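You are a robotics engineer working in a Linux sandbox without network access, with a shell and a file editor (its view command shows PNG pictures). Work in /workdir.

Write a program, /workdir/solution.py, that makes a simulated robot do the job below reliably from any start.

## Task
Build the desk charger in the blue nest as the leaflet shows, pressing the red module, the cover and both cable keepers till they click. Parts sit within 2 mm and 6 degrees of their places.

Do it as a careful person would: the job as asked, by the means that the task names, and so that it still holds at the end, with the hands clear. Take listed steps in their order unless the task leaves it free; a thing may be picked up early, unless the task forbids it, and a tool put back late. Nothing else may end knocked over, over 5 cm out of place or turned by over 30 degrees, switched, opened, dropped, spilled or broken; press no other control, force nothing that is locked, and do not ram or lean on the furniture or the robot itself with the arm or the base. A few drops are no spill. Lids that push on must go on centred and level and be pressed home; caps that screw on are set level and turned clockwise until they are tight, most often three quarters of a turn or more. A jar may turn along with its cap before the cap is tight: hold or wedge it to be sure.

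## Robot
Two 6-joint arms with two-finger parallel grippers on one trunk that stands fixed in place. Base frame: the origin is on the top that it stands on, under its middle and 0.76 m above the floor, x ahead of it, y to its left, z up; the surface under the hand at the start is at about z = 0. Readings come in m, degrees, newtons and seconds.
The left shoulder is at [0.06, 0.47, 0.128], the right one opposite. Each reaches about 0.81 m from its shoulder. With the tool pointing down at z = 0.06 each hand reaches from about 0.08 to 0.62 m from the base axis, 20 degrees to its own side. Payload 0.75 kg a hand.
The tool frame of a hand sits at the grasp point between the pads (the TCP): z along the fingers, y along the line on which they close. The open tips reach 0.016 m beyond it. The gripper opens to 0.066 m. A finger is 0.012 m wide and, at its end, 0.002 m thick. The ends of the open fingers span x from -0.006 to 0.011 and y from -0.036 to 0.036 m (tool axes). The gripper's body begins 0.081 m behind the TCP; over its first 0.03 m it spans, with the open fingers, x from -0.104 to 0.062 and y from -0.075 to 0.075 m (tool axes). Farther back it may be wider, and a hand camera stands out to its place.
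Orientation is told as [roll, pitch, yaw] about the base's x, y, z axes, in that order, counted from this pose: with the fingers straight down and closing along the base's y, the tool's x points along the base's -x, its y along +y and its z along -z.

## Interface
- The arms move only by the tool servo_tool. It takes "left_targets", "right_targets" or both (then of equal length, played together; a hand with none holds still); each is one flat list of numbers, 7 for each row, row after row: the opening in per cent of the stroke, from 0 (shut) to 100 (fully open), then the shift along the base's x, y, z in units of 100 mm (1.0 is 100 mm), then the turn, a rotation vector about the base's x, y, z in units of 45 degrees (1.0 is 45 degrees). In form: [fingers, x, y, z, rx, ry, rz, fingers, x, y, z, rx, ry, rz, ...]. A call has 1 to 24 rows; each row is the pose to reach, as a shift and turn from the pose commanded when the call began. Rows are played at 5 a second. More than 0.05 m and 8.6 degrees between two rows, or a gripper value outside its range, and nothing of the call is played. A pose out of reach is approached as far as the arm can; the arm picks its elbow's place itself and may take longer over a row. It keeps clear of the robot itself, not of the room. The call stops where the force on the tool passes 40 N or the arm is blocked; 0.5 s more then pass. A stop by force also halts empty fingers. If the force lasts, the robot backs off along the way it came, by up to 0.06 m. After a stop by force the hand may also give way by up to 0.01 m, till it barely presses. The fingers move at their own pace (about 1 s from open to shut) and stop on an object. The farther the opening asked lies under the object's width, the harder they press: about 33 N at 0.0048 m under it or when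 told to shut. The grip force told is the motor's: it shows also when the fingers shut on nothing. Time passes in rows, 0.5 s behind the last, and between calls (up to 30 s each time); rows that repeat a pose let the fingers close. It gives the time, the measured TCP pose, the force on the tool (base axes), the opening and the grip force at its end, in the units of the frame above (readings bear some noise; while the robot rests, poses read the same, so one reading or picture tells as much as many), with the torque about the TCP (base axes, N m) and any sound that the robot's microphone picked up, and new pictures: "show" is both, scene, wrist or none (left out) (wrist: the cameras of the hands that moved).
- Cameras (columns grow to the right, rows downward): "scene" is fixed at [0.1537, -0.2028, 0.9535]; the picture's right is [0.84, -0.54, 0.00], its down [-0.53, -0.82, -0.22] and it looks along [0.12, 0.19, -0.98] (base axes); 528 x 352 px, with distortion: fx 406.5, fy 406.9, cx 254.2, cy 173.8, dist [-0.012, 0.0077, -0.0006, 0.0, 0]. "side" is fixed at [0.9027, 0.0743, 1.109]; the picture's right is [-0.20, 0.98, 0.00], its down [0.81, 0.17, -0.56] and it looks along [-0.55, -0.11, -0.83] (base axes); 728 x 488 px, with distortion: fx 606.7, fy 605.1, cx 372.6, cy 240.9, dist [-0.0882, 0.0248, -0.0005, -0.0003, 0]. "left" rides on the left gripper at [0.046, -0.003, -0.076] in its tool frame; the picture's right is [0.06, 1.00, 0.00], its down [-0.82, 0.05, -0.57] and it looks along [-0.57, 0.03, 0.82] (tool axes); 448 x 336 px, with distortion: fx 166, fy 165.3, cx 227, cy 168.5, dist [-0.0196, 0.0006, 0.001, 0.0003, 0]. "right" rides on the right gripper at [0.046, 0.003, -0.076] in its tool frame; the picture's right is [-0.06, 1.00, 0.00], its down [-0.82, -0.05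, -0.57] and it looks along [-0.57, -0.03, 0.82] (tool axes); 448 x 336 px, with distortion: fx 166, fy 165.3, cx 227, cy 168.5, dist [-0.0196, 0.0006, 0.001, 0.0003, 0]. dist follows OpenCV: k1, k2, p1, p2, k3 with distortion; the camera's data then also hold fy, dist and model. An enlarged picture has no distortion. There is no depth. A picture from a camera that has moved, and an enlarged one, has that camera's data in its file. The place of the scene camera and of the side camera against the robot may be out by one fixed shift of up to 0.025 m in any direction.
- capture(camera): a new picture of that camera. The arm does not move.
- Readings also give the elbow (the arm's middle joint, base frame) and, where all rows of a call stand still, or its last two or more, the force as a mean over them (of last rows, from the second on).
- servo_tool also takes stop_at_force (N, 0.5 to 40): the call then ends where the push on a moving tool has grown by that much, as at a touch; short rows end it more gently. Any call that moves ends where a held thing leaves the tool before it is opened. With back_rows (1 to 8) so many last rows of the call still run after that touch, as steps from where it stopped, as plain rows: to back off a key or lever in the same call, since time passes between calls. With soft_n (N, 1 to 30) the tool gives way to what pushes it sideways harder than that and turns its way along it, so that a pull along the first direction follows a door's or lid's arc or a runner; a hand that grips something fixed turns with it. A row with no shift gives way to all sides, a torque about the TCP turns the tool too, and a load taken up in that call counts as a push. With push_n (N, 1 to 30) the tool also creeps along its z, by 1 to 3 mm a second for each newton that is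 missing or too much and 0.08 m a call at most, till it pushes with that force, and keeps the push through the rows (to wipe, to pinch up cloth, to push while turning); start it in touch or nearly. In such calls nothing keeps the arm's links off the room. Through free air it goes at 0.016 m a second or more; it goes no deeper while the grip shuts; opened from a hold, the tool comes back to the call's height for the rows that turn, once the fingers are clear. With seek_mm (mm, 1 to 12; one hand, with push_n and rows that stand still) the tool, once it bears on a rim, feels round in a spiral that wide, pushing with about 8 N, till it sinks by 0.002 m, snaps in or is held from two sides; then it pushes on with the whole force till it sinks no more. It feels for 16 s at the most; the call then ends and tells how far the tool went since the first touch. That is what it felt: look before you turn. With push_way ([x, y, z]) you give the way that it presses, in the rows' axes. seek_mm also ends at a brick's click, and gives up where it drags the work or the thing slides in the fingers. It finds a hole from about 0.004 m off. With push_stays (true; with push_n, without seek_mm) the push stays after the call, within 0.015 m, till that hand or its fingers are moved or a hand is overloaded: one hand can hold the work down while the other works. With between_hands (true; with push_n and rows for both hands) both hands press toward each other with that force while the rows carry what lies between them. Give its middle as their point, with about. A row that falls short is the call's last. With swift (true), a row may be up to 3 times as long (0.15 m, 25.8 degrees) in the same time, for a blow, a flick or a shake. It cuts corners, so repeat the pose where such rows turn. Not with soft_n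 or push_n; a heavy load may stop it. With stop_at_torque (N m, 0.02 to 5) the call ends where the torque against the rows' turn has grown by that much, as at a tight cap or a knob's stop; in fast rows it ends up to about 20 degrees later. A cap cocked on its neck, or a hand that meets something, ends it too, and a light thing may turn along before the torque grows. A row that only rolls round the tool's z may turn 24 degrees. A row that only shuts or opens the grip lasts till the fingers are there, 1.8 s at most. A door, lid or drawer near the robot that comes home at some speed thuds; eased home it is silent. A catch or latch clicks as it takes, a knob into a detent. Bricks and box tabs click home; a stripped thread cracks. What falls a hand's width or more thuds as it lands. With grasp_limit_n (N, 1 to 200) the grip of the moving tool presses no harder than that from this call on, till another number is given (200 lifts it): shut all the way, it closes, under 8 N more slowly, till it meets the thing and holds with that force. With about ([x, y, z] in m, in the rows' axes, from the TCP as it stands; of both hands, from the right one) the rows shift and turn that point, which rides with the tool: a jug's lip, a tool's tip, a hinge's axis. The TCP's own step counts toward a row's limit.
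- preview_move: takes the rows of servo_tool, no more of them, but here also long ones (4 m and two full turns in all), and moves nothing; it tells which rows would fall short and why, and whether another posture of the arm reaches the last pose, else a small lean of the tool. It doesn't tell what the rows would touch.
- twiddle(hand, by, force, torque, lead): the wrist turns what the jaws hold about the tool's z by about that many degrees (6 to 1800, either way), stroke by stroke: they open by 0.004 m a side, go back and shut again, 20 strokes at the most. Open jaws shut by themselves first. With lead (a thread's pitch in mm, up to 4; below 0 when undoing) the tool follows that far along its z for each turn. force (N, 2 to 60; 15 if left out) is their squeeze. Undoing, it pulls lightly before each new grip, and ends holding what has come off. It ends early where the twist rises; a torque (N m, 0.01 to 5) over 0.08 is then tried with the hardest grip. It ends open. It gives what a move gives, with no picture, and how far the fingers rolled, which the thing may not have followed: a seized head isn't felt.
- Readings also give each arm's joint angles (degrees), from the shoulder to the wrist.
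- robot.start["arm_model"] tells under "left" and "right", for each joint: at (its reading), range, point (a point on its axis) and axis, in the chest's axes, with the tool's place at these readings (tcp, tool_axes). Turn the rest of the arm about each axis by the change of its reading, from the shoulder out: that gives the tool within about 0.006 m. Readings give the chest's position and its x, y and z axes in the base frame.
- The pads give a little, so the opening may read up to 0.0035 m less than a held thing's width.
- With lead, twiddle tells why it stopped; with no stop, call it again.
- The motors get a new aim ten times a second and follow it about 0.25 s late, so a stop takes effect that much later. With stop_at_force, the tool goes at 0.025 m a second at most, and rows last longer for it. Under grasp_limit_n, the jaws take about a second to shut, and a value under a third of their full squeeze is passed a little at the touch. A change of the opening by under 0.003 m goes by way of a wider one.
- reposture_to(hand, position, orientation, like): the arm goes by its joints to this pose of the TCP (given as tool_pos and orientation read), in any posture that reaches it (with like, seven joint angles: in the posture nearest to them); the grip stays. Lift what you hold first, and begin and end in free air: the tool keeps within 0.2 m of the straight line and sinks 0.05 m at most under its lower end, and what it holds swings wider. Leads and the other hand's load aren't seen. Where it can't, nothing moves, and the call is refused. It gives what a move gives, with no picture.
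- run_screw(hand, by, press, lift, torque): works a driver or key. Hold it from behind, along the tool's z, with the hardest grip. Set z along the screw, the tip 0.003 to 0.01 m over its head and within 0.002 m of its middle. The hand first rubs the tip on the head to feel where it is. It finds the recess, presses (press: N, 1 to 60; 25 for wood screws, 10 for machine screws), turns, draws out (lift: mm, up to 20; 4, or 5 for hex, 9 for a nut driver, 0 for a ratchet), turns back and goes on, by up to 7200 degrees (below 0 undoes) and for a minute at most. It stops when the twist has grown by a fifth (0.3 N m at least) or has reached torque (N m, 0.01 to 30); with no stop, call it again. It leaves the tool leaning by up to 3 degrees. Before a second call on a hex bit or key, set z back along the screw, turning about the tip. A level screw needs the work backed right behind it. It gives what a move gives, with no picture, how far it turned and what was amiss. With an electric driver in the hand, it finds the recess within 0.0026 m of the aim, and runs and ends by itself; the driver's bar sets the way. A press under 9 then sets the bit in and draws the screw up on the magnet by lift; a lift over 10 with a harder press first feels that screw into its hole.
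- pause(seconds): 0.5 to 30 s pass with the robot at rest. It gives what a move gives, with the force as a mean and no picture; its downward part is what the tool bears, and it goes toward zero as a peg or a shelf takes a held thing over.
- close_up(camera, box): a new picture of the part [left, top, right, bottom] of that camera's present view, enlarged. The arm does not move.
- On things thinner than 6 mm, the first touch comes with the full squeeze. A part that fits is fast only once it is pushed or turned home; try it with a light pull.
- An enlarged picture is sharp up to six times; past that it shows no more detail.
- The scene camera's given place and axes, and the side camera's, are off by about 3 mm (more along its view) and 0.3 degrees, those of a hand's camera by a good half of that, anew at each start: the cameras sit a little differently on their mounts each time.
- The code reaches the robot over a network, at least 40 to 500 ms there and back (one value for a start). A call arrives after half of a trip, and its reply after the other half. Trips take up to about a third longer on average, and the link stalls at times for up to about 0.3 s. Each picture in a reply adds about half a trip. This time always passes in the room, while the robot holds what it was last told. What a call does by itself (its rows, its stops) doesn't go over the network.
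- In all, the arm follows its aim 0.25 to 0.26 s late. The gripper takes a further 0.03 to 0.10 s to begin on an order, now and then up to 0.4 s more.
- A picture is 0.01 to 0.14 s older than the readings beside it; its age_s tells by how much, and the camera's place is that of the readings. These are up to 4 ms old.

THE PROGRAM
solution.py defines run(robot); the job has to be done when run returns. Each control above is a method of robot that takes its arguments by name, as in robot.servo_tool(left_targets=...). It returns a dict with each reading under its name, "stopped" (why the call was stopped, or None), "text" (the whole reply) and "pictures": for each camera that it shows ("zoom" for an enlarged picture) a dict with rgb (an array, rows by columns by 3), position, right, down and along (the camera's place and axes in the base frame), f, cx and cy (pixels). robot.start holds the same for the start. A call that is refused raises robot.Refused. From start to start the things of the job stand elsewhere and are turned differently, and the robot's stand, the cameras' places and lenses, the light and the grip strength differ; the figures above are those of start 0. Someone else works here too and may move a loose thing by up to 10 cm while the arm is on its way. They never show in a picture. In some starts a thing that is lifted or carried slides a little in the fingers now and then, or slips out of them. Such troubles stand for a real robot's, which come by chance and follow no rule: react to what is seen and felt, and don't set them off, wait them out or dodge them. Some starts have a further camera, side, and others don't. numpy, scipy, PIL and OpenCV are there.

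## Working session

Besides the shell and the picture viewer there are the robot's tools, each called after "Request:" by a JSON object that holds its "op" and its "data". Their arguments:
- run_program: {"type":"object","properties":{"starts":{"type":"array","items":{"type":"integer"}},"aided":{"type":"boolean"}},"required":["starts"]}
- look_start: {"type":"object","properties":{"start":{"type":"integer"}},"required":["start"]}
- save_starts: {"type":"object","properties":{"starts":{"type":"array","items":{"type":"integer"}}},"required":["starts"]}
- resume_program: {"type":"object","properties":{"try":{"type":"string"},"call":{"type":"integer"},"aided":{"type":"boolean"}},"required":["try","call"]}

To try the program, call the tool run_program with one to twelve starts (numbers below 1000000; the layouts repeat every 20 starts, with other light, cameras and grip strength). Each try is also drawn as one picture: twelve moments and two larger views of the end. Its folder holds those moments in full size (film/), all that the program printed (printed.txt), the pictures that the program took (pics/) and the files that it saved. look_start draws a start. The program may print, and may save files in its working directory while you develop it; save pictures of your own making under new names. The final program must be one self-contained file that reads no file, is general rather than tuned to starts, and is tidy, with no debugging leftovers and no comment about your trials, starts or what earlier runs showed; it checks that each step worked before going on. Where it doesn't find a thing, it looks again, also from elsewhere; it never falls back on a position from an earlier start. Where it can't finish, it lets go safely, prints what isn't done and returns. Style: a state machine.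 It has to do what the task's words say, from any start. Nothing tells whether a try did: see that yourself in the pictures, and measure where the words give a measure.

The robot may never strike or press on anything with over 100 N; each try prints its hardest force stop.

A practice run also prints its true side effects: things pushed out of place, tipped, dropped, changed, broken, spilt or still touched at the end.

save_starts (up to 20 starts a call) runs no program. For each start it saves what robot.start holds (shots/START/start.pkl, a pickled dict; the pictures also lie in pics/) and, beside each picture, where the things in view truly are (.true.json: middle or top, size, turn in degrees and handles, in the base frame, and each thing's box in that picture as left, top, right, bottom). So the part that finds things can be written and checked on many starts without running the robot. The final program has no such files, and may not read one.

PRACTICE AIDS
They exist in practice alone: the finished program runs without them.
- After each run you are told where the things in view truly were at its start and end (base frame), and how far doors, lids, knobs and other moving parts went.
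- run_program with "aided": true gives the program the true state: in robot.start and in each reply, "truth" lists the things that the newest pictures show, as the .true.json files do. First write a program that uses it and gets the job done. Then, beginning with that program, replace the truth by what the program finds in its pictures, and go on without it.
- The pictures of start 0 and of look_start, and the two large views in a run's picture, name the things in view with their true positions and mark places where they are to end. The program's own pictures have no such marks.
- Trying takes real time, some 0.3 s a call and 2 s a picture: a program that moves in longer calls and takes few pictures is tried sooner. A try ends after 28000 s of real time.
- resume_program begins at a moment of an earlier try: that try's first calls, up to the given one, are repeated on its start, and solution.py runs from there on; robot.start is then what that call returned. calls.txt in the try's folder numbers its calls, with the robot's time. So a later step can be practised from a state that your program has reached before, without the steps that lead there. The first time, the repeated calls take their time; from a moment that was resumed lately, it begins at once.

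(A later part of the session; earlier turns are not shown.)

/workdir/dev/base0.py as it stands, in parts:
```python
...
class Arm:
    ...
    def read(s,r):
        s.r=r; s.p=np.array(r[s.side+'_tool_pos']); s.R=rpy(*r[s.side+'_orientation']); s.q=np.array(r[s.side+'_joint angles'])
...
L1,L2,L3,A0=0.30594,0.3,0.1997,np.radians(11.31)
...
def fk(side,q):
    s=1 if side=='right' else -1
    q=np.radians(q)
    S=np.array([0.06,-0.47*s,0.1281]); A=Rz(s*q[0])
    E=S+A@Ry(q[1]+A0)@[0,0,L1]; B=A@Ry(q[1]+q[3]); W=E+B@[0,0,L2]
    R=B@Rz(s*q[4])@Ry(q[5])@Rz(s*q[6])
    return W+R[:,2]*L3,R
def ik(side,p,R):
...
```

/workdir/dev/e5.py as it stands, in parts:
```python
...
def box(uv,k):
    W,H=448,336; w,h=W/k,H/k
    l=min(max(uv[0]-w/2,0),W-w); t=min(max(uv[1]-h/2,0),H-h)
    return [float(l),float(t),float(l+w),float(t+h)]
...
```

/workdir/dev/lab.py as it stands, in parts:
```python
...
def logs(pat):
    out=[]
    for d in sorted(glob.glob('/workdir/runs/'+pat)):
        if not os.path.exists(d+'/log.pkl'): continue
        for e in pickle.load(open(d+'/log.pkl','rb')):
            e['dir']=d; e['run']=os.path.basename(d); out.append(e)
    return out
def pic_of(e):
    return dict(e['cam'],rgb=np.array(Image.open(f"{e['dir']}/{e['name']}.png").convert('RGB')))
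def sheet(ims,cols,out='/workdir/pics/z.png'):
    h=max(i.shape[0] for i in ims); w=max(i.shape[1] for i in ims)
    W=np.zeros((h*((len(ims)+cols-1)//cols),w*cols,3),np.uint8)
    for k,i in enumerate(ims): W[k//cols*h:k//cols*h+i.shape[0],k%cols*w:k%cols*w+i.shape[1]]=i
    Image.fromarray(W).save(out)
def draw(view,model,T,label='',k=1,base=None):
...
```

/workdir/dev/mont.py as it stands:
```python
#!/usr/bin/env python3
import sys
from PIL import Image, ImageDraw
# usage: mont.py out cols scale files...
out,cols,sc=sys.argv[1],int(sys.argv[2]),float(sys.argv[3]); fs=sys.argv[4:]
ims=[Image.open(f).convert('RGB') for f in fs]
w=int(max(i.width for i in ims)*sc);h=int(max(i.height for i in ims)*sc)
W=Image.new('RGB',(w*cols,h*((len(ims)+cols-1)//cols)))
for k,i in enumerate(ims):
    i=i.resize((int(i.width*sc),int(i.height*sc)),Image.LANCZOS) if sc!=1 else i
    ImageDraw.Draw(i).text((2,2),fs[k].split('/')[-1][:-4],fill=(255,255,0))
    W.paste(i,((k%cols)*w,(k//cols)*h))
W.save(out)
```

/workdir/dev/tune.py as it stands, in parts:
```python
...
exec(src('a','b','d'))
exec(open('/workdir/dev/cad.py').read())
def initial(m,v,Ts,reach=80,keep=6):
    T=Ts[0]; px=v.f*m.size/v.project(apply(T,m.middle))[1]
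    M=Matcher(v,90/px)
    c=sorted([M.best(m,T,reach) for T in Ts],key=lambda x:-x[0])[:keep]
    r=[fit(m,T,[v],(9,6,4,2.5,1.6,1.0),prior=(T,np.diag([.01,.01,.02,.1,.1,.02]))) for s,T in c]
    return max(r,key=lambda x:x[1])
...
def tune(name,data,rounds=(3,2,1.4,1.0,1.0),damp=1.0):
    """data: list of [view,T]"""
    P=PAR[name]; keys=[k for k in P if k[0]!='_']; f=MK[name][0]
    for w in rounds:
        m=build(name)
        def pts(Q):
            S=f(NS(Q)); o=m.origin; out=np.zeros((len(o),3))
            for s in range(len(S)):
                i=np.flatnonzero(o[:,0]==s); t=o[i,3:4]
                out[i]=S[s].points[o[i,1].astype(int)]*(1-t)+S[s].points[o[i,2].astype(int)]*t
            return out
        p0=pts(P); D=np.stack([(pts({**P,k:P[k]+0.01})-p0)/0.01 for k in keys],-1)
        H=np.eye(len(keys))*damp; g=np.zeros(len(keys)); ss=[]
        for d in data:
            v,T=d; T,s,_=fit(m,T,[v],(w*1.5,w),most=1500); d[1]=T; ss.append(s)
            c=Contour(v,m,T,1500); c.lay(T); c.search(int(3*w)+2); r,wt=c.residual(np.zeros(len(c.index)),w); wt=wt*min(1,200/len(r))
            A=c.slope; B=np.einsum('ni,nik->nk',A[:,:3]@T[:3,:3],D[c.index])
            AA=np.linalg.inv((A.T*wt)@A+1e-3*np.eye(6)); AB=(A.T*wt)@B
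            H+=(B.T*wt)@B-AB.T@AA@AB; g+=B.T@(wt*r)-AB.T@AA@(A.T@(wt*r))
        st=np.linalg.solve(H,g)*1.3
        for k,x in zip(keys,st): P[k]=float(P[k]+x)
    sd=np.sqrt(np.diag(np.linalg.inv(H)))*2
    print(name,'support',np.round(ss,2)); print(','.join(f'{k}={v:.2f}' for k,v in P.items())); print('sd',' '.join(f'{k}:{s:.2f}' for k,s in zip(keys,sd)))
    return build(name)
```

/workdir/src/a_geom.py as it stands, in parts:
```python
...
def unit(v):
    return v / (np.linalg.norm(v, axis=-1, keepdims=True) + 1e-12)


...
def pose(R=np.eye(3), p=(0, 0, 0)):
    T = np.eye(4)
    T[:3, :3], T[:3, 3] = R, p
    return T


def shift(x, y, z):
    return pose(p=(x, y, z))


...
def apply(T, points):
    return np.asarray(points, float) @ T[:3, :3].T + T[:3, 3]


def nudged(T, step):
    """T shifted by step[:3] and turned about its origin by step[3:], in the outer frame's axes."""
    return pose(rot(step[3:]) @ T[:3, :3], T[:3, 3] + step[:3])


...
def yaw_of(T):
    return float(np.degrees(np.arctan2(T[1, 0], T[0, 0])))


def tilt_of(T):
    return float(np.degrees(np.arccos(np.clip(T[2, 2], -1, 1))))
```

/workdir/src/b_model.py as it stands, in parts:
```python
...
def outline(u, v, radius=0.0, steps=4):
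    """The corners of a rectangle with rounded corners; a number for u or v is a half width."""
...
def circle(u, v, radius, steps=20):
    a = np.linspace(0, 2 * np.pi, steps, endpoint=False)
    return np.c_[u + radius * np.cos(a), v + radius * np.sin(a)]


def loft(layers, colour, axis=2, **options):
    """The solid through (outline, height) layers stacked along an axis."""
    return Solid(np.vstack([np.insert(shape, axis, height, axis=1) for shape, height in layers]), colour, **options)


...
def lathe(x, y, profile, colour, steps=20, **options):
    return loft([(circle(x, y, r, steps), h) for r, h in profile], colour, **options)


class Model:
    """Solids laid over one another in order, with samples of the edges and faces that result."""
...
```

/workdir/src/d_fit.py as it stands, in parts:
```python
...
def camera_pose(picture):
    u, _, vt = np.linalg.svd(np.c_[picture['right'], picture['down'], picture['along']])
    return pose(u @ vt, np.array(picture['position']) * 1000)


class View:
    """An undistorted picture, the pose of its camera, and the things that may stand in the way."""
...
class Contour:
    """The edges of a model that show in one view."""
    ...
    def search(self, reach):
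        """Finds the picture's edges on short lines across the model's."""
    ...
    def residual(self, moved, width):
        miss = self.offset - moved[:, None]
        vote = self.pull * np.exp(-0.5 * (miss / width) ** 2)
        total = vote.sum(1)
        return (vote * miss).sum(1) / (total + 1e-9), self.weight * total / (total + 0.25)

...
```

View /workdir/pics/z.png

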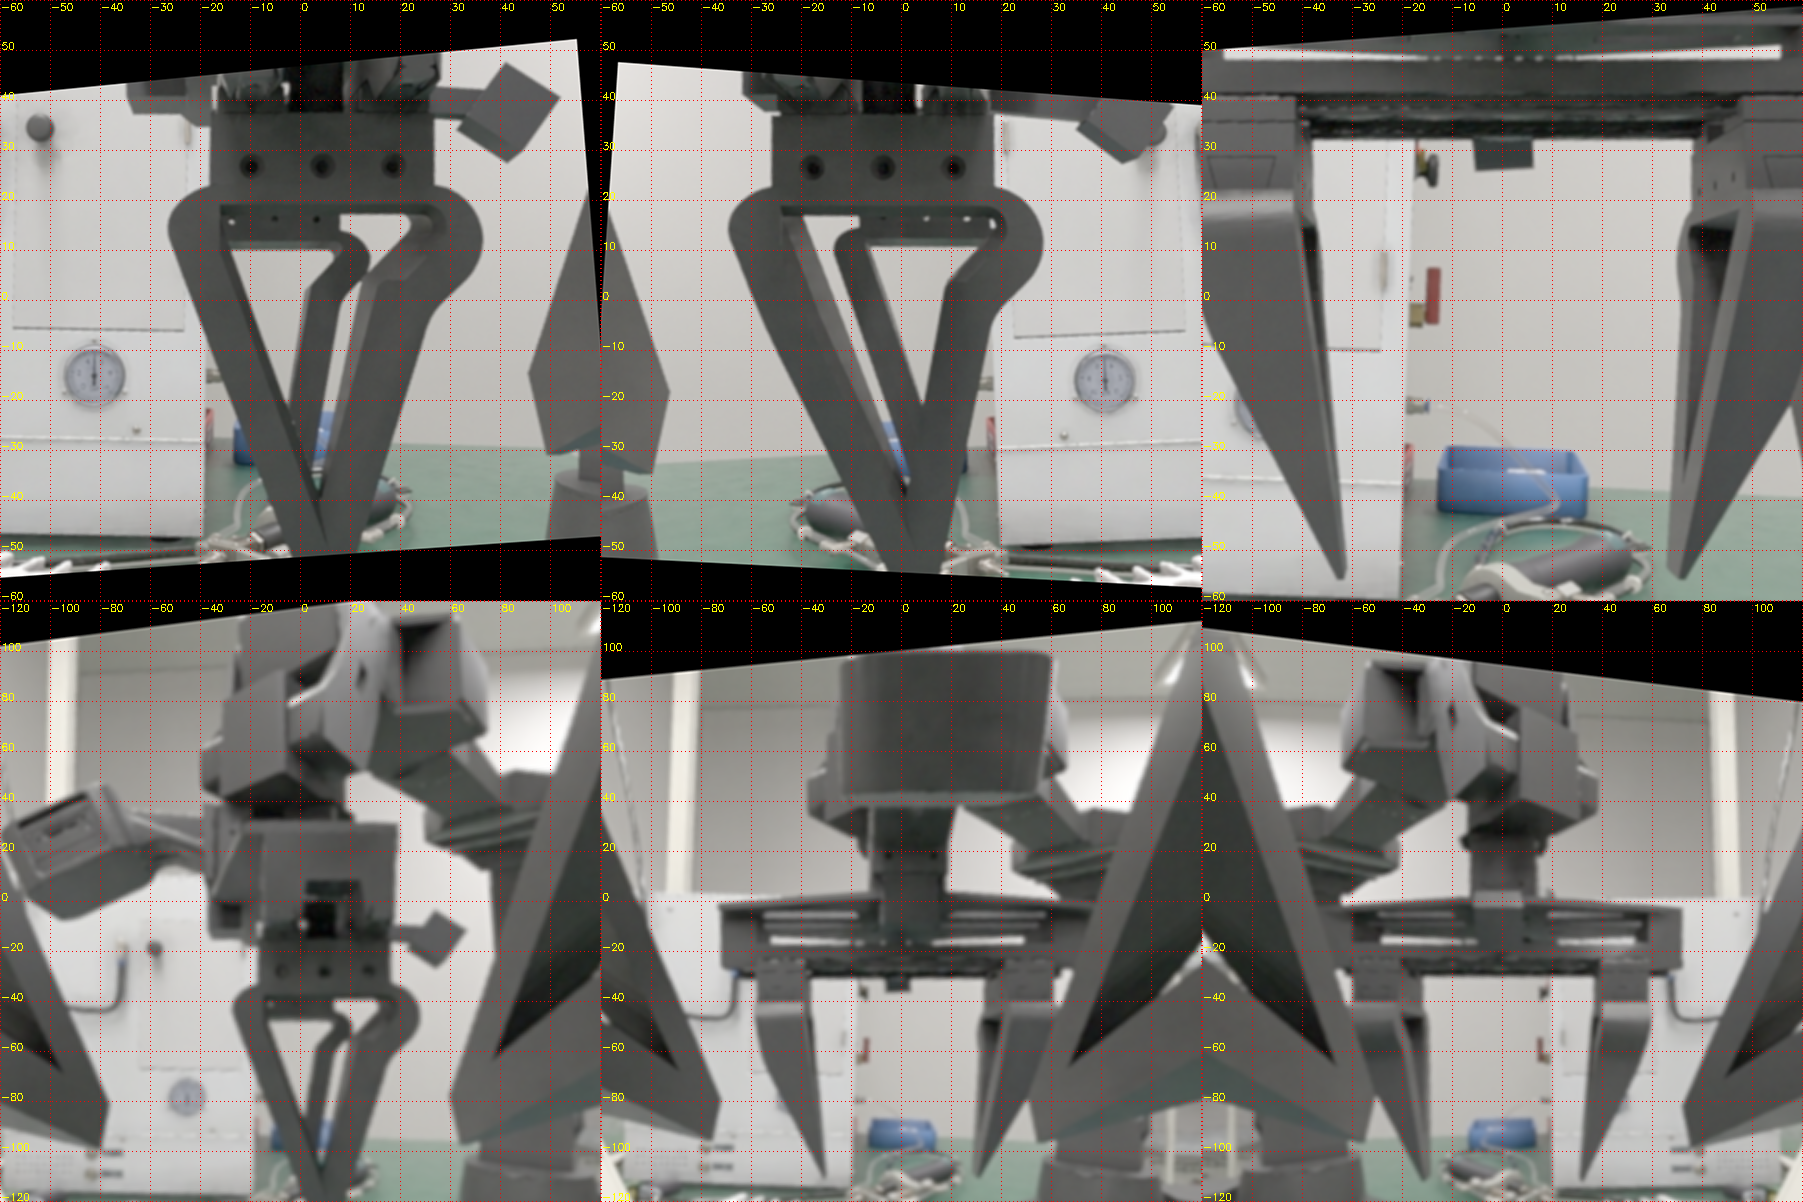

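```bash
cd /workdir && export OMP_NUM_THREADS=1 OPENBLAS_NUM_THREADS=1 && cat > dev/cad.py <<'E'
PAR={}; MK={}
def cad(name,spacing,cell,**P):
    def deco(f):
        PAR[name]=P; MK[name]=(f,spacing,cell); return f
    return deco
class NS:
    def __init__(s,d): s.__dict__.update(d)
def build(name,P=None):
    f,sp,ce=MK[name]; return Model(f(NS(P or PAR[name])),sp,ce)
@cad('nest',2.5,0.7,_bx=80,_by=45,_bz=12,x=68.85,y=39.5,r=4.1,top=20.4,px=56.9,py=29.65,pr=3.8,fl=15.5,ch=1.7,chz=4)
def _(p): return [box(p._bx,p._by,(0,p._bz),'steel',fillet=0.4),box(p.x,p.y,(p._bz,p.top),'navy',p.r,fillet=0.4),
    box(p.px,p.py,(p.fl,p.top-p.chz),None,p.pr),loft([(outline(p.px,p.py,p.pr),p.top-p.chz),(outline(p.px+p.ch,p.py+p.ch,p.pr+p.ch),p.top)],None)]
def finger(s,p):
    return [loft([(outline((p.a0,p.b0),(s*p.u0,s*p.t0)),p.z0),(outline((p.a1,p.b1),(s*p.u1,s*p.t1)),-36)],'black'),
      loft([(outline((p.a1,p.b1),(s*p.u1,s*p.t1)),-36),(outline((p._a2,p._b2),(s*4.5,s*28)),-52),(outline((p._a2+5,p._b2-5),(s*5,s*28)),-62)],'black'),
      loft([(np.array([(p.cx,p.cz),(p.ca,-45),(p.cb,-45)]),y) for y in (-1*s,30*s)],None,axis=1)]
@cad('fingerP',1.2,0.7,a0=-1,b0=9,u0=0,t0=2,z0=16,a1=-19,b1=25,u1=3.3,t1=26,_a2=-26,_b2=35,cx=4,cz=0,ca=-13,cb=17)
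def _(p): return finger(1,p)
@cad('fingerM',1.2,0.7,a0=-3,b0=7,u0=0,t0=2,z0=16,a1=-26,b1=17,u1=3.3,t1=26,_a2=-34,_b2=27,cx=1,cz=0,ca=-19,cb=11)
def _(p): return finger(-1,p)
@cad('housing',2.0,0.6,_x=56,_y=29,_z=20,r=5,ix=53.6,iy=26.6,fl=2,n0=4,n1=21.5,nz=5,m=11,mz=5,l0=-38,l1=38,lz=4.5,ra=-34.5,rb=34.5,ry0=15,ry1=21,rz=4.5,pa=-31,pb=31,py=-18,pr=1.9,pz=8,pt=11,ptr=0.6)
def _(p): return [box(p._x,p._y,(0,p._z),'white',p.r,fillet=0.5),box(p.ix,p.iy,(p.lz,21),None,p.r-2.2),box((p.l0,p.l1),p.iy,(p.fl,p.lz+.2),None),
    box((50,57),(p.n0,p.n1),(p.lz,21),None),box((50,57),(-p.n0,-p.n1),(p.lz,21),None),box((-57,-50),p.m,(p.lz,21),None),
    box((p.ra,p.rb),(p.ry0,p.ry1),(1,p.rz),'white'),box((p.ra,p.rb),(-p.ry0,-p.ry1),(1,p.rz),'white')]+[lathe(x,p.py,[(p.pr,3),(p.pr,p.pz),(p.ptr,p.pt)],'white',12) for x in (p.pa,p.pb)]
@cad('cover',2.0,0.6,_x=56,_y=29,_z=18,r=5,z0=4,h0=-28,h1=-7,hx=2.3,hy=5.2,lx=26,ly=0,ls=3,n0=4,n1=21.5,nz=10,m=11)
def _(p): return [box(p._x,p._y,(p.z0,p._z),'white',p.r,fillet=0.6),box(53.6,26.6,(-1,16),None,2.8),
    box((50,57),(p.n0,p.n1),(-1,p.nz),None),box((50,57),(-p.n0,-p.n1),(-1,p.nz),None),box((-57,-50),p.m,(-1,p.nz),None)]+[
    box((x-p.hx,x+p.hx),p.hy,(15,19),None) for x in (p.h0,p.h1)]+[box((p.lx-p.ls,p.lx+p.ls),(p.ly-p.ls,p.ly+p.ls),(15,19),None)]
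@cad('board',1.5,0.5,_x=36,_y=23,_t=1.6,r=2,hx0=-31,hx1=31,hy=-18,hs=2.3,cx=0,cy=10,cs=1.5,gx=28,gy=0,gs=2.3,k0=-32,k1=-13,ky=5.5,kz=22,y0=-30,y1=-15,yy=13,yz=20.5,s0=10,s1=16.5,sy=12.5,sz=7,sw=1.2,sl=9.5,ax=-31,ay=18,bx=24,by=18,dx=32,dy=18,ar=3.7,az=13)
def _(p): return [box(p._x,p._y,(0,p._t),'green',p.r)]+[box((x-s,x+s),(y-s,y+s),(-1,3),None) for x,y,s in ((p.hx0,p.hy,p.hs),(p.hx1,p.hy,p.hs),(p.cx,p.cy,p.cs),(p.cx,-p.cy,p.cs),(p.gx,p.gy,p.gs))]+[
    box((p.y0,p.y1),p.yy,(p._t,p.yz),'yellow',1.5,fillet=1),box((p.k0,p.k1),p.ky,(p._t,p.kz),'black'),box((p.s0,p.s1),p.sy,(p._t,p.sz),'black'),
    box(((p.s0+p.s1)/2-p.sw,(p.s0+p.s1)/2+p.sw),p.sl,(p._t,p.sz+1),None)]+[lathe(x,y,[(p.ar,p._t),(p.ar,p.az)],'black',16) for x,y in ((p.ax,p.ay),(p.bx,p.by),(p.dx,p.dy))]
def block(c,p): return [box((p.x0,p.x1),p.y,(0,p._z),c,fillet=0.3),box((p.x1,p.x2),p.ny,(p.nz,p._z),c),box((p.x2,p.x3),p.fy,(p.fz,p._z),c,fillet=0.3)]+[
    box((p.g0,p.g1),(s*p.gy0,s*p.gy1),(p._z-.3,p._z+1),'gold',paint=True) for s in (-1,1)]
def block(c,p): return [box((p.x0,p.x1),p._y,(0,p._z),c,fillet=0.3),box((p.x1,p.x2),p.ny,(p._nz,p._z),c),box((p.x2,p.x3),p.fy,(p._fz,p._z),c,fillet=0.3)]+[
    box((p.g0,p.g1),(s*p.gy0,s*p.gy1),(p._z-.3,p._z+.1),'gold') for s in (-1,1)]
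@cad('port',1.0,0.4,x0=-9,x1=3,x2=7.3,x3=8.8,_y=10.5,ny=8,fy=10.5,_z=21,_nz=0,_fz=0,g0=-8,g1=-4.7,gy0=3,gy1=5)
def _(p): return block('blue',p)
@cad('inlet',1.0,0.4,x0=-9,x1=3,x2=7.3,x3=8.8,_y=13,ny=10.5,fy=13,_z=21,_nz=0,_fz=0,g0=-8,g1=-4.7,gy0=3,gy1=5)
def _(p): return block('black',p)
@cad('cooler',1.2,0.3,_x=5,_y=15,z0=4,_z=26,sp=1.2,ft=1.4,py=10,pr=1.2,pz=2,pt=0.4)
def _(p): return [box(p.sp,p._y,(p.z0,p._z),'metal')]+[box(p._x,(y-p.ft/2,y+p.ft/2),(p.z0,p._z),'metal') for y in np.linspace(-1,1,7)*(p._y-p.ft/2)]+[
    lathe(0,y,[(p.pt,0),(p.pr,p.pz),(p.pr,p.z0)],'metal',10) for y in (-p.py,p.py)]
@cad('guide',1.0,0.4,_r=6,z0=4,z1=26,b0=0.8,b1=1.9,bz=3,t0=1,t1=2.5,tz=28,_z=32)
def _(p): return [lathe(0,0,[(p._r,p.z0),(p._r,p.z1)],'mint',24,fillet=0.4),lathe(0,0,[(p.b0,0),(p.b1,p.bz),(p.b1,p.z0)],'mint',12),lathe(0,0,[(p.t1,p.z1),(p.t1,p.tz),(p.t0,p._z)],'mint',12)]
@cad('module',1.0,0.3,_x=3,_y=13,_z=22,bz=18,px=0.9,py=12,z0=4.5,gx=0.8,gy=9,cx=2.4,cy=7.5,c0=5.5,c1=16.5)
def _(p): return [box(p._x,p._y,(p.bz,p._z),'red',fillet=0.4),box(p.px,p.py,(p.z0,p.bz),'red'),box(p.gx,p.gy,(0,p.z0),'gold'),box(p.cx,p.cy,(p.c0,p.c1),'black')]
@cad('keeper',1.0,0.4,_x=7,_y=13,_z=16,r=3.5,z0=3.5,fx=2,fy=5,sw=0.9,bz=12,br=2.2)
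def _(p): return [box(p._x,p._y,(p.z0,p._z),'grey',p.r,fillet=0.3),box(p.fx,p.fy,(0,p.z0),'grey',fillet=0.4),box(8,p.sw,(p.bz,17),None),loft([(circle(0,p.bz,p.br,14),x) for x in (-8,8)],None,axis=0)]
E
cat >> dev/tune.py <<'E'
def tune(name,data,rounds=(3,2,1.4,1.0,1.0),damp=1.0,hold=None,skip=()):
    P=PAR[name]; keys=[k for k in P if k[0]!='_' and k not in skip]; f=MK[name][0]
    T0=[d[1].copy() for d in data]
    for w in rounds:
        m=build(name)
        def pts(Q):
            S=f(NS(Q)); o=m.origin; out=np.zeros((len(o),3))
            for s in range(len(S)):
                i=np.flatnonzero(o[:,0]==s); t=o[i,3:4]
                out[i]=S[s].points[o[i,1].astype(int)]*(1-t)+S[s].points[o[i,2].astype(int)]*t
            return out
        p0=pts(P); D=np.stack([(pts({**P,k:P[k]+0.01})-p0)/0.01 for k in keys],-1)
        H=np.eye(len(keys))*damp; g=np.zeros(len(keys)); ss=[]
        for d,Tp in zip(data,T0):
            v,T=d[:2]; h=d[2] if len(d)>2 else hold
            T,s,_=fit(m,T,[v],(w*1.5,w),most=1500,prior=None if h is None else (Tp,h)); d[1]=T; ss.append(s)
            c=Contour(v,m,T,1500)
            if len(c.index)<6: continue
            c.lay(T); c.search(int(3*w)+2); r,wt=c.residual(np.zeros(len(c.index)),w); wt=wt*min(1,200/len(r))
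            A=c.slope; B=np.einsum('ni,nik->nk',A[:,:3]@T[:3,:3],D[c.index])
            hh=1e-3*np.eye(6) if h is None else h*(0.5*w)**2*3.3
            AA=np.linalg.inv((A.T*wt)@A+hh); AB=(A.T*wt)@B
            H+=(B.T*wt)@B-AB.T@AA@AB; g+=B.T@(wt*r)-AB.T@AA@(A.T@(wt*r)+hh@gap(Tp,T)*(h is not None))
        st=np.linalg.solve(H,g)*1.3
        for k,x in zip(keys,st): P[k]=float(P[k]+x)
    sd=np.sqrt(np.diag(np.linalg.inv(H)))*2
    print(name,'support',np.round(ss,2)); print(','.join(f'{k}={v:.2f}' for k,v in P.items())); print('sd',' '.join(f'{k}:{s:.2f}' for k,s in zip(keys,sd)))
    return build(name)
def save(name):
    import re
    s=open('/workdir/dev/cad.py').read()
    s=re.sub(r"(@cad\('%s',[\d.]+,[\d.]+,).*\)"%name,lambda m:m.group(1)+','.join(f'{k}={round(v,2):g}' for k,v in PAR[name].items())+')',s)
    open('/workdir/dev/cad.py','w').write(s)
E
cat > dev/cal.py <<'E'
exec(open('/workdir/dev/base0.py').read())
exec(open('/workdir/dev/tune.py').read())
def mount(side):
    s=1 if side=='left' else -1
    r=unit(np.array([0.0595*s,0.9982,0])); a=unit(np.array([-0.5745,0.0343*s,0.8178])); r=unit(r-a*(a@r))
    return pose(np.c_[r,np.cross(a,r),a],[46.4,-2.8*s,-75.7])
CAL={0:([0.083,0.263,-0.371,-1.038,0.523,-2.541,2.121,-0.968,-1.725,-0.111,-0.012,0.012,0.037,0.046],[0.458,-0.699,0.087,0.37,-1.168,-2.19,0.57,-0.436,-1.714,-0.16,0.115,-0.001,0.483,-0.112]),
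14:([1.201,1.011,-0.504,-4.77,0.777,0.313,-2.924,0.031,-1.733,-0.074,0.105,0,-0.044,-0.17],[0.282,0.6,-0.257,-0.628,0.143,-0.118,-2.391,-1.724,-2.334,0.071,0.284,0.008,-0.29,-0.26]),
3:([-0.703,-0.795,0.247,2.358,0.104,-0.085,-0.885,-0.608,0.67,0.223,0.074,0.005,0.109,-0.015],[-0.333,-0.295,-0.004,0.589,0.235,-5.24,0.164,1.357,-1.331,0.059,0.193,-0.015,-0.027,0.348]),
8:([-0.507,-0.401,0.017,-0.032,1.508,-1.888,-1.223,0.459,1.412,-0.057,0.113,0.001,0.192,-0.121],[0.105,-0.502,0.221,0.27,-0.328,3.392,0.614,1.129,-1.793,-0.18,0.313,-0.003,0.025,-0.011])}
def cal(st,side): return np.array(CAL[st][side=='right'])
K=[0,1,3,4,5,6]
def true(st,side,T):
    q=ik(side,T[:3,3]/1000,T[:3,:3]); y=cal(st,side); qq=q.copy(); qq[K]+=y[:6]
    r1=L1*np.sin(np.radians(q[1])+A0); r2=L2*np.sin(np.radians(q[1]+q[3]))
    qq[1]+=y[12]*(r1+r2*0.7)/0.4; qq[3]+=y[13]*r2/0.3
    p,R=fk(side,qq); return pose(R,p*1000)
def st_of(e): return int(e['run'].split('start')[1])
def tmount(e): return nudged(mount(e['side']),cal(st_of(e),e['side'])[6:12])
def tcam(e): return true(st_of(e),e['side'],camera_pose(e['cam'])@inv(mount(e['side'])))@tmount(e)
E
cat > /tmp/t5.py <<'E'
exec(open('/workdir/dev/cal.py').read())
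ims=[]
for name,s in (('fingerP',1),('fingerM',-1)):
    data=[]
    for e in logs('010_start3'):
        if e['name'].endswith('_w'): continue
        v=View(pic_of(e),inv(true(3,'right',pose(e['bR'],e['bp']*1000)))@tcam(e))
        data.append([v,shift(0,s*e['bw']*500,0),np.diag([4,4,4,20,20,20])])
    n=len(data)
    for e in logs('007*'):
        if e['name'].startswith('fing') and not e['name'].endswith('_0'):
            data.append([View(pic_of(e),tmount(e)),shift(0,s*e['w']*500,0),np.diag([4,4,2,100,100,100])])
    T0=[d[1].copy() for d in data]
    m=tune(name,data,(8,6,4,3,2,1.4,1.0)); save(name)
    print(np.array([gap(d[1],T)[:3] for d,T in zip(data,T0)]).T.round(1))
    ims+=[draw(d[0],m,d[1]) for d in (data[0],data[3],data[8],data[n],data[n+1],data[n+5])]
sheet(ims,3)
E
python /tmp/t5.py
```

```text
fingerP support [0.46 0.47 0.46 0.32 0.28 0.6  0.4  0.36 0.42 0.22 0.69 0.57 0.72 0.62 0.66 0.59 0.76 0.58 0.73 0.68 0.74 0.54 0.64 0.64 0.75 0.59]
a0=-1.92,b0=8.07,u0=1.34,t0=-0.29,z0=14.66,a1=-20.40,b1=23.91,u1=4.81,t1=22.93,_a2=-26.00,_b2=35.00,cx=3.93,cz=-0.02,ca=-9.20,cb=20.21
sd a0:0.21 b0:0.18 u0:0.23 t0:0.16 z0:0.25 a1:0.18 b1:0.18 u1:0.15 t1:0.17 cx:1.98 cz:2.00 ca:2.00 cb:1.76
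[[-1.1 -0.4  3.1  0.1 -0.7  0.8  0.8 -1.2 -0.9 -0.4  0.4  1.   0.7  1.5 -0.4 -0.3 -0.2  0.2 -0.   0.1  0.5  1.3 -0.   0.7  0.6  1.4]
 [ 2.   2.   0.2 -0.2  0.7 -0.4 -1.2  0.4 -0.   0.6 -0.3 -0.2 -0.4 -0.4 -0.  -0.3  0.2  0.1  0.5  0.5  0.8  0.5  0.  -0.2  0.2  0.1]
 [-0.2  0.8  1.4 -3.  -2.2  0.2 -0.2  0.4 -0.4  1.5  0.2  0.   0.9  0.5 -0.4 -0.2 -0.2 -0.3 -0.2  0.5 -0.2 -0.1  0.3 -0.3  0.   0.2]]
fingerM support [0.59 0.52 0.48 0.41 0.47 0.55 0.46 0.49 0.4  0.42 0.74 0.79 0.8  0.63 0.77 0.78 0.87 0.81 0.76 0.83 0.87 0.73 0.76 0.75 0.61 0.66]
a0=-2.26,b0=7.82,u0=0.13,t0=1.84,z0=16.13,a1=-21.69,b1=17.75,u1=5.57,t1=25.14,_a2=-34.00,_b2=27.00,cx=1.00,cz=0.00,ca=-18.83,cb=5.05
sd a0:0.19 b0:0.16 u0:0.17 t0:0.21 z0:0.22 a1:0.20 b1:0.14 u1:0.14 t1:0.17 cx:2.00 cz:2.00 ca:2.00 cb:1.99
[[-0.5 -0.4  1.   1.6  1.1  0.  -1.3 -1.3 -0.1 -0.4  0.2  0.3  0.1  0.5 -0.2 -0.4 -0.5 -0.2 -0.1  0.  -0.2  0.1  0.2  0.3 -0.   0.2]
 [ 1.6  1.5  1.6  1.6 -1.8 -1.1  0.1 -0.5  1.6  1.8  0.2  0.2 -0.3 -0.  -0.6 -0.2 -0.3  0.   0.2  0.5  0.3  0.9 -0.5 -0.3  0.   0.3]
 [-1.9 -1.4 -0.9  1.1 -0.2 -0.8 -0.1 -2.3  0.4  0.2  0.  -0.3  0.6 -0.2 -0.7 -0.4 -0.4 -0.9 -0.5 -0.7 -0.  -0.5 -0.7 -0.7 -0.1 -0.4]]
```

View /workdir/pics/z.png

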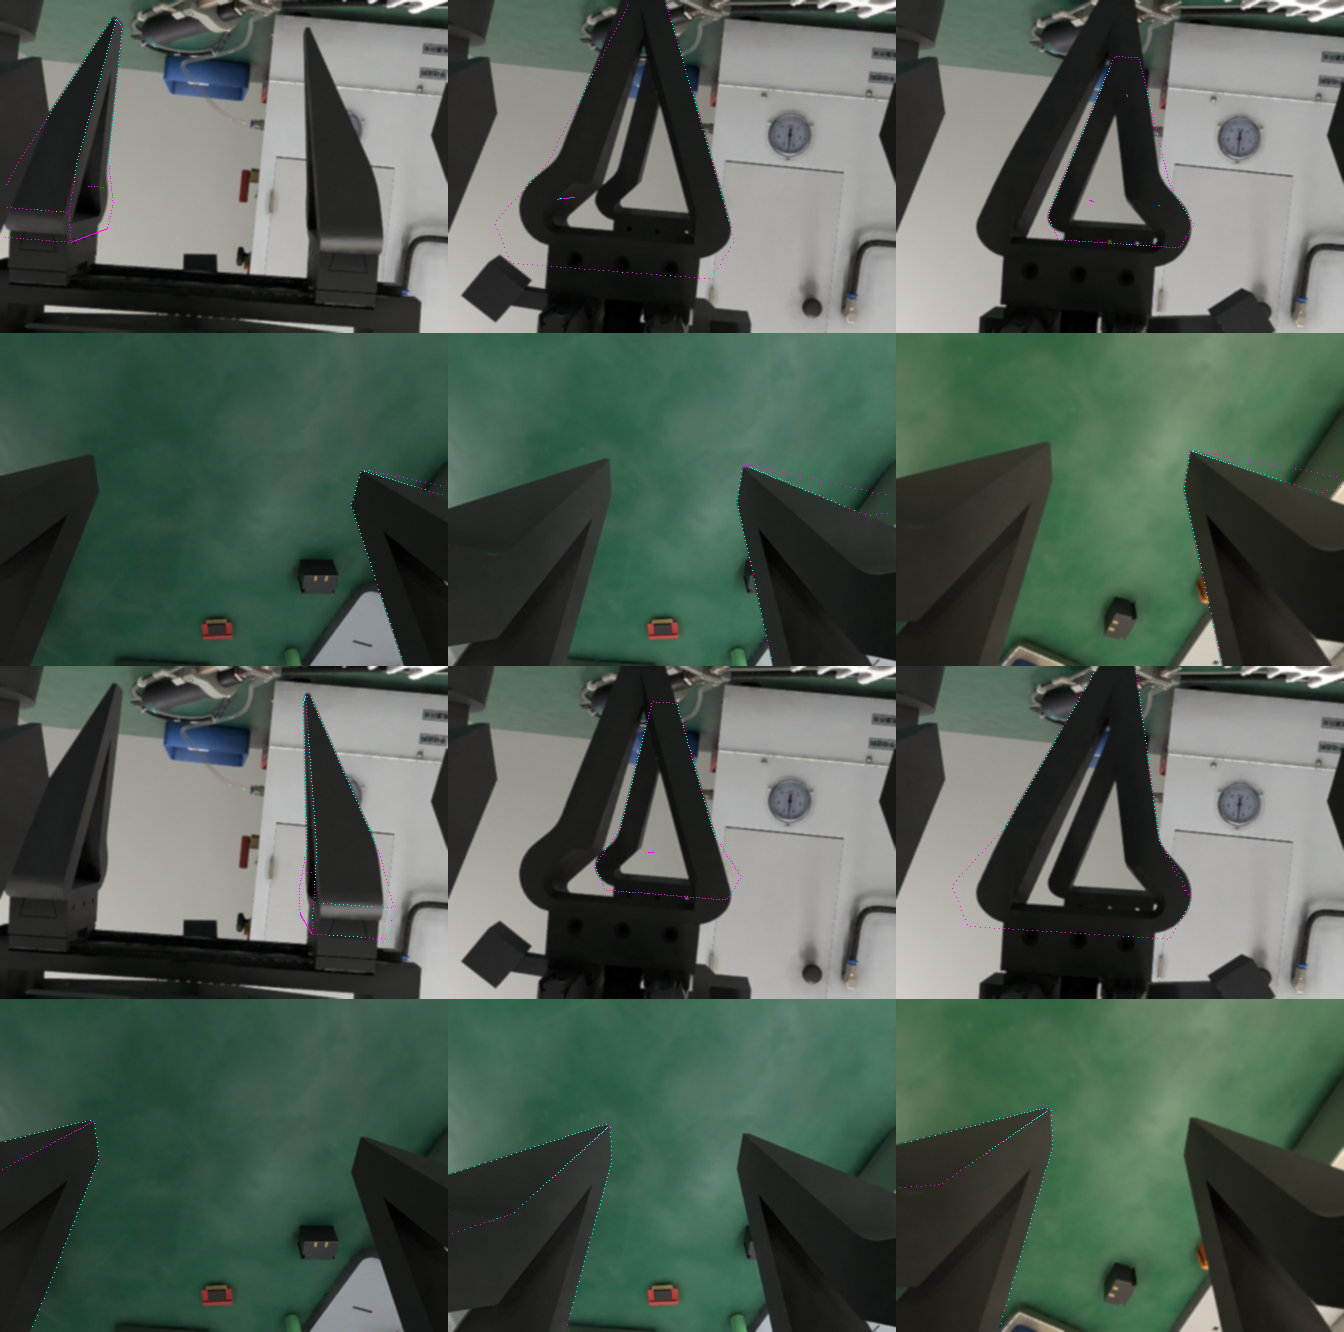

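```bash
cd /workdir && export OMP_NUM_THREADS=1 OPENBLAS_NUM_THREADS=1 && python - <<'E'
import re
s=open('/workdir/dev/cad.py').read()
a=s.index('def finger(s,p):'); b=s.index("@cad('housing'")
s=s[:a]+'''def finger(s,p):
    return [loft([(outline((p._a0,p._b0),(s*p._u0,s*p.t0)),p._z0),(outline((p.a1,p.b1),(s*p.u1,s*p.t1)),-36)],'black')]
@cad('fingerP',1.2,0.7,_a0=-2.2,_b0=7.9,_u0=0.1,t0=1.9,_z0=16,a1=-19,b1=22,u1=5,t1=23)
def _(p): return finger(1,p)
@cad('fingerM',1.2,0.7,_a0=-2.2,_b0=7.9,_u0=0.1,t0=1.9,_z0=16,a1=-21.7,b1=17.8,u1=5.5,t1=25)
def _(p): return finger(-1,p)
'''+s[b:]
a=s.index('def block(c,p)'); b=s.index('def block(c,p)',a+5); s=s[:a]+s[b:]
open('/workdir/dev/cad.py','w').write(s)
E
python /tmp/t5.py
cat >> dev/cal.py <<'E'
NAMES={'nest':['assembly_nest'],'housing':['lower_housing'],'cover':['top_cover'],'board':['main_board'],'port':['blue_port','orange_port'],'inlet':['mains_inlet'],'cooler':['cooling'],'guide':['light_guide'],'module':['control_module'],'keeper':['cable_keeper']}
def gather(name,runs='007*'):
    m=build(name); data=[]; P,M=build('fingerP'),build('fingerM')
    for e in logs(runs):
        if not any(e['name'].startswith(n) for n in NAMES[name]): continue
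        C=tcam(e); tool=C@inv(tmount(e)); t=e['truth']
        v=View(pic_of(e),C,[(P,tool@shift(0,e['w']*500,0)),(M,tool@shift(0,-e['w']*500,0))]); v.e=e
        c=np.array(t['centre'])*1000; up=t.get('tilt',0)<45
        Rs=[rot(Z*(t['yaw']+y)) for y in (0,180,-4,4,176,184)] if up else [rot(Z*y)@rot(a*90) for a in (X,Y,-Y) for y in range(0,360,10)]
        Ts=[pose(R,c-R@m.middle) for R in Rs]
        T,s,_=initial(m,v,Ts,reach=30,keep=3)
        data.append([v,T]); print(e['run'][9:],e['name'],t.get('tilt'),'%.2f'%s,(apply(T,m.middle)-c).round(1),round((yaw_of(T)-t['yaw'])%360),round(tilt_of(T),1))
    return data
E
cat > /tmp/t6.py <<'E'
exec(open('/workdir/dev/cal.py').read())
name=sys.argv[1]
data=gather(name); m=build(name)
if len(sys.argv)>2:
    good=[d for d in data if fit(m,d[1],[d[0]],(2,1.5))[1]>float(sys.argv[2])]
    m=tune(name,good,(6,4,3,2,1.4,1.0,1.0)); save(name)
    print(np.array([apply(d[1],m.middle)-np.array(d[0].e['truth']['centre'])*1000 for d in good]).T.round(1))
sheet([draw(d[0],m,d[1]) for d in data[::max(1,len(data)//8)][:8]],4,'/workdir/pics/%s.png'%name)
E
(python /tmp/t6.py housing 0.2 > /tmp/o1; python /tmp/t6.py cover 0.2 >> /tmp/o1) & python /tmp/t6.py board 0.2;  python /tmp/t6.py nest 0.5 | tail -7; wait; cat /tmp/o1; python dev/mont.py pics/z.png 1 1 pics/{housing,cover,board}.png
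```

```text
fingerP support [0.62 0.63 0.5  0.38 0.58 0.7  0.5  0.56 0.43 0.24 0.85 0.72 0.8  0.65 0.81 0.69 0.92 0.65 0.85 0.75 0.83 0.58 0.7  0.64 0.94 0.75]
_a0=-2.20,_b0=7.90,_u0=0.10,t0=1.70,_z0=16.00,a1=-21.29,b1=17.93,u1=5.34,t1=24.60
sd t0:0.12 a1:0.22 b1:0.10 u1:0.10 t1:0.17
[[-0.1 -0.   1.1  1.8  0.9 -0.2  0.1 -0.4  0.5  0.2 -0.2  0.1  0.4  0.5 -0.7 -0.7 -0.3 -0.3 -0.4 -0.5  0.2  0.1 -0.3 -0.2  0.2  0.5]
 [ 1.6  1.4  1.3  0.3 -1.1 -0.7 -2.1  0.5 -0.6  0.4 -0.2 -0.3 -0.5 -0.6 -0.  -0.5 -0.  -0.1  0.5  0.4  0.7  0.4 -0.1 -0.3  0.1 -0.1]
 [-0.9 -0.5 -1.  -0.  -0.5 -0.4 -0.3 -0.4  1.8 -1.2  0.2 -0.4  0.7  0.4 -0.6 -0.3 -0.6 -0.5 -0.4 -0.  -0.5 -0.2 -0.  -0.1 -0.2 -0.8]]
fingerM support [0.66 0.59 0.58 0.41 0.52 0.65 0.51 0.56 0.43 0.45 0.74 0.7  0.8  0.54 0.78 0.65 0.87 0.69 0.76 0.72 0.85 0.63 0.76 0.64 0.63 0.59]
_a0=-2.20,_b0=7.90,_u0=0.10,t0=1.64,_z0=16.00,a1=-21.39,b1=17.88,u1=5.42,t1=24.76
sd t0:0.12 a1:0.20 b1:0.11 u1:0.10 t1:0.17
[[ 0.3  0.1  1.3  1.6  1.5  0.1 -0.1 -0.1 -0.1 -0.4  0.2  0.4  0.1  0.3 -0.2 -0.4 -0.5 -0.1 -0.1 -0.1 -0.2 -0.1  0.2  0.1 -0.  -0. ]
 [ 1.5  1.5  1.2  0.8 -1.1 -1.2  0.   0.7 -0.  -0.2  0.1  0.1 -0.4 -0.3 -0.7 -0.4 -0.4 -0.   0.1  0.4  0.2  0.7 -0.6 -0.5 -0.1  0.1]
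 [-0.8 -0.5 -0.3  1.9 -0.3 -0.5 -0.3 -0.8 -0.1 -0.3  0.1 -0.4  0.7  0.5 -0.7 -0.3 -0.3 -1.1 -0.4 -0.4  0.  -0.1 -0.6 -0.3 -0.   0.1]]
0 main_board2_0 19 0.27 [-2.7  6.3 -3.6] 181 8.4
0 main_board2_1 19 0.29 [-1.6  3.5  7.1] 360 11.5
0 main_board2_2 19 0.42 [ 0.6  5.9 -0.6] 0 17.8
14 main_board2_0 25 0.36 [-6.4  1.  -4.3] 360 1.7
14 main_board2_1 25 0.32 [  0.4   3.7 -12.5] 360 3.7
14 main_board2_2 25 0.36 [-5.   0.5 -1.5] 0 6.0
3 main_board2_0 0 0.51 [-2.   0.1  4.3] 0 3.1
3 main_board2_1 0 0.51 [-2.2 -0.1  1. ] 0 2.3
3 main_board2_2 0 0.46 [-1.3 -0.8  3.3] 1 3.1
8 main_board2_0 0 0.56 [0.3 2.6 2. ] 0 0.3
8 main_board2_1 0 0.45 [-0.3  2.1  2.6] 0 0.4
8 main_board2_2 0 0.54 [-0.4  1.9  2.8] 0 0.7
board support [0.28 0.3  0.6  0.37 0.26 0.39 0.65 0.59 0.7  0.74 0.62 0.69]
_x=36.00,_y=23.00,_t=1.60,r=2.08,hx0=-31.73,hx1=30.98,hy=-18.38,hs=4.89,cx=-1.00,cy=9.64,cs=1.62,gx=27.24,gy=0.98,gs=1.62,k0=-31.69,k1=-10.40,ky=5.35,kz=21.73,y0=-28.79,y1=-13.01,yy=10.88,yz=21.02,s0=9.81,s1=16.31,sy=11.91,sz=6.65,sw=1.23,sl=10.48,ax=-30.80,ay=17.75,bx=21.72,by=17.87,dx=30.87,dy=17.93,ar=3.15,az=13.15
sd r:0.50 hx0:2.00 hx1:2.00 hy:2.00 hs:2.00 cx:0.81 cy:1.00 cs:0.81 gx:1.12 gy:1.03 gs:1.29 k0:0.14 k1:0.12 ky:0.05 kz:0.32 y0:0.13 y1:0.13 yy:0.06 yz:0.32 s0:0.09 s1:0.10 sy:0.09 sz:0.25 sw:0.11 sl:0.24 ax:0.13 ay:0.10 bx:0.12 by:0.10 dx:0.12 dy:0.11 ar:0.04 az:0.24
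[[-2.7 -2.7  0.6 -6.4 -1.5 -3.8 -2.  -2.6 -1.2  0.5 -0.5 -0.6]
 [ 6.3 -4.1  5.6  0.9  1.6  0.3 -0.6 -1.  -0.4  2.5  2.2  1.9]
 [-3.1 13.  -0.5 -4.1 -3.9 -1.5  4.1  1.5  2.5  2.6  2.8  3. ]]
sd x:0.08 y:0.04 r:0.33 top:0.15 px:0.08 py:0.06 pr:0.19 fl:0.21 ch:0.06 chz:0.22
[[ 0.3  0.6  0.3 -0.3 -0.7 -0.6 -0.8 -0.3 -0.3  0.2  0.3 -0.  -0.6 -0.3 -0.8 -0.7 -0.6 -0.4 -0.5 -0.6 -0.7 -0.2 -0.6 -0.1  0.2  0.3  0.3  0.1  0.2  0.2  0.1 -0.1  0.3
   0.   0.6  0.2 -0.  -1.   0.  -0.3 -0.2  0.1  0.  -0.   0.8  0.  -2.3 -0.3]
 [ 2.2  1.5  1.   1.   1.4  1.6  0.7  1.7  2.5  1.7  1.6  1.6  2.   2.3  1.  -0.4  1.9  1.8  1.8  1.6  1.6  1.5  1.4  1.8 -0.3 -0.7 -0.2 -0.3 -0.7 -0.4 -0.5 -0.8 -0.1
  -0.5  0.1 -0.4  0.7  0.   0.7  0.6  0.6  0.8  0.8  0.8  0.8  0.3  0.7  0.6]
 [-3.  -2.8 -2.8 -3.3 -2.8 -2.7 -2.7 -3.1 -2.9 -2.6 -2.4 -2.3 -1.3 -1.4 -0.8 -2.8 -2.  -1.6 -1.6 -1.6 -1.7 -1.7 -1.2 -1.8 -0.4 -0.1 -0.5 -0.4 -0.6 -0.6 -0.6 -0.7  0.1
  -0.6 -0.3 -0.2 -0.2 -0.4  0.  -0.2 -0.6 -0.1 -0.1  0.  -0.3 -0.1 -2.4 -0.5]]
0 lower_housing1_0 23 0.58 [-3.5  0.5 -2.8] 0 7.4
0 lower_housing1_1 23 0.50 [-0.3  1.1 -1.7] 3 9.7
0 lower_housing1_2 23 0.53 [ -2.1   2.3 -14.2] 180 4.5
14 lower_housing1_0 0 0.65 [ 0.5  3.3 -0.2] 360 3.4
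14 lower_housing1_1 0 0.57 [-1.3  4.   1. ] 1 2.5
14 lower_housing1_2 0 0.71 [0.7 4.3 8.4] 360 6.3
3 lower_housing1_0 0 0.57 [-0.3 -0.9  2.5] 360 3.2
3 lower_housing1_1 0 0.59 [-2.2  0.2  3.7] 359 2.9
3 lower_housing1_2 0 0.68 [ 0.3 -0.7 13.3] 180 8.5
8 lower_housing1_0 0 0.52 [-1.4  2.1  8.7] 179 6.9
8 lower_housing1_1 0 0.62 [-2.7  3.7  4.6] 360 4.8
8 lower_housing1_2 0 0.64 [-2.8  3.6  3.9] 180 5.2
housing support [0.7  0.78 0.49 0.8  0.59 0.77 0.79 0.62 0.77 0.76 0.74 0.72]
_x=56.00,_y=29.00,_z=20.00,r=3.86,ix=57.77,iy=28.97,fl=-0.44,n0=4.61,n1=23.60,nz=5.00,m=11.07,mz=5.00,l0=-40.74,l1=41.34,lz=1.74,ra=-37.95,rb=38.36,ry0=15.74,ry1=22.09,rz=7.18,pa=-33.48,pb=32.56,py=-19.44,pr=1.15,pz=12.38,pt=12.85,ptr=0.57
sd r:1.89 ix:2.00 iy:2.00 fl:2.00 n0:2.00 n1:2.00 nz:2.00 m:2.00 mz:2.00 l0:2.00 l1:2.00 lz:2.00 ra:1.01 rb:1.01 ry0:0.04 ry1:0.06 rz:0.23 pa:1.04 pb:1.04 py:0.28 pr:0.22 pz:1.06 pt:1.31 ptr:0.39
[[ -3.7  -0.6   2.3   0.1  -2.2   0.1  -0.4  -2.7  -0.6  -1.1  -2.2  -3.7]
 [ -0.1   1.3   3.1   3.    3.9   5.2  -1.    0.1  -1.    3.2   3.3   3.1]
 [ -7.9  -1.  -16.3  -1.7   3.1  -1.7   0.7   4.3   1.3   2.9   3.2   2.5]]
0 top_cover9_0 10 0.97 [0.9 2.  1.8] 360 9.8
0 top_cover9_1 10 0.98 [1.7 2.4 1.9] 360 10.1
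0 top_cover9_2 10 0.89 [1.6 2.4 2.1] 180 6.2
14 top_cover9_0 0 0.97 [-0.3  3.8  0.4] 360 0.1
14 top_cover9_1 0 0.90 [-0.7  3.2  0.7] 360 1.3
14 top_cover9_2 0 0.97 [-0.9  3.1  0.9] 360 0.1
3 top_cover9_0 0 0.95 [-0.5 -0.6  3.2] 360 0.3
3 top_cover9_1 0 0.67 [ 0.4  2.3 11.3] 358 10.9
3 top_cover9_2 0 0.82 [-1.4 -1.2  2.2] 360 1.8
8 top_cover9_0 0 0.79 [1.  4.  8.9] 1 7.6
8 top_cover9_1 0 0.95 [-0.3  3.7  4.8] 180 0.5
8 top_cover9_2 0 0.95 [0.5 3.2 4.2] 360 0.2
cover support [0.97 0.95 0.91 0.95 0.95 0.93 0.91 0.52 0.72 0.78 0.72 0.7 ]
_x=56.00,_y=29.00,_z=18.00,r=5.42,z0=18.02,h0=-27.26,h1=-8.04,hx=3.04,hy=5.11,lx=27.18,ly=0.82,ls=3.29,n0=4.00,n1=21.50,nz=10.00,m=11.00
sd r:0.31 z0:0.39 h0:1.13 h1:1.01 hx:0.90 hy:0.73 lx:1.73 ly:1.30 ls:1.55 n0:2.00 n1:2.00 nz:2.00 m:2.00
[[ 1.1  1.6  1.8 -0.4 -1.2 -0.9  3.9  2.7  1.5  1.1 -1.   1.4]
 [ 0.9  1.3  1.6  3.8  3.   3.1 12.1  1.5  0.9  4.5  4.8  1.8]
 [ 8.3  8.4  9.2  6.8  7.9  7.5 22.8 23.  16.7 15.9 15.7 11.3]]
```

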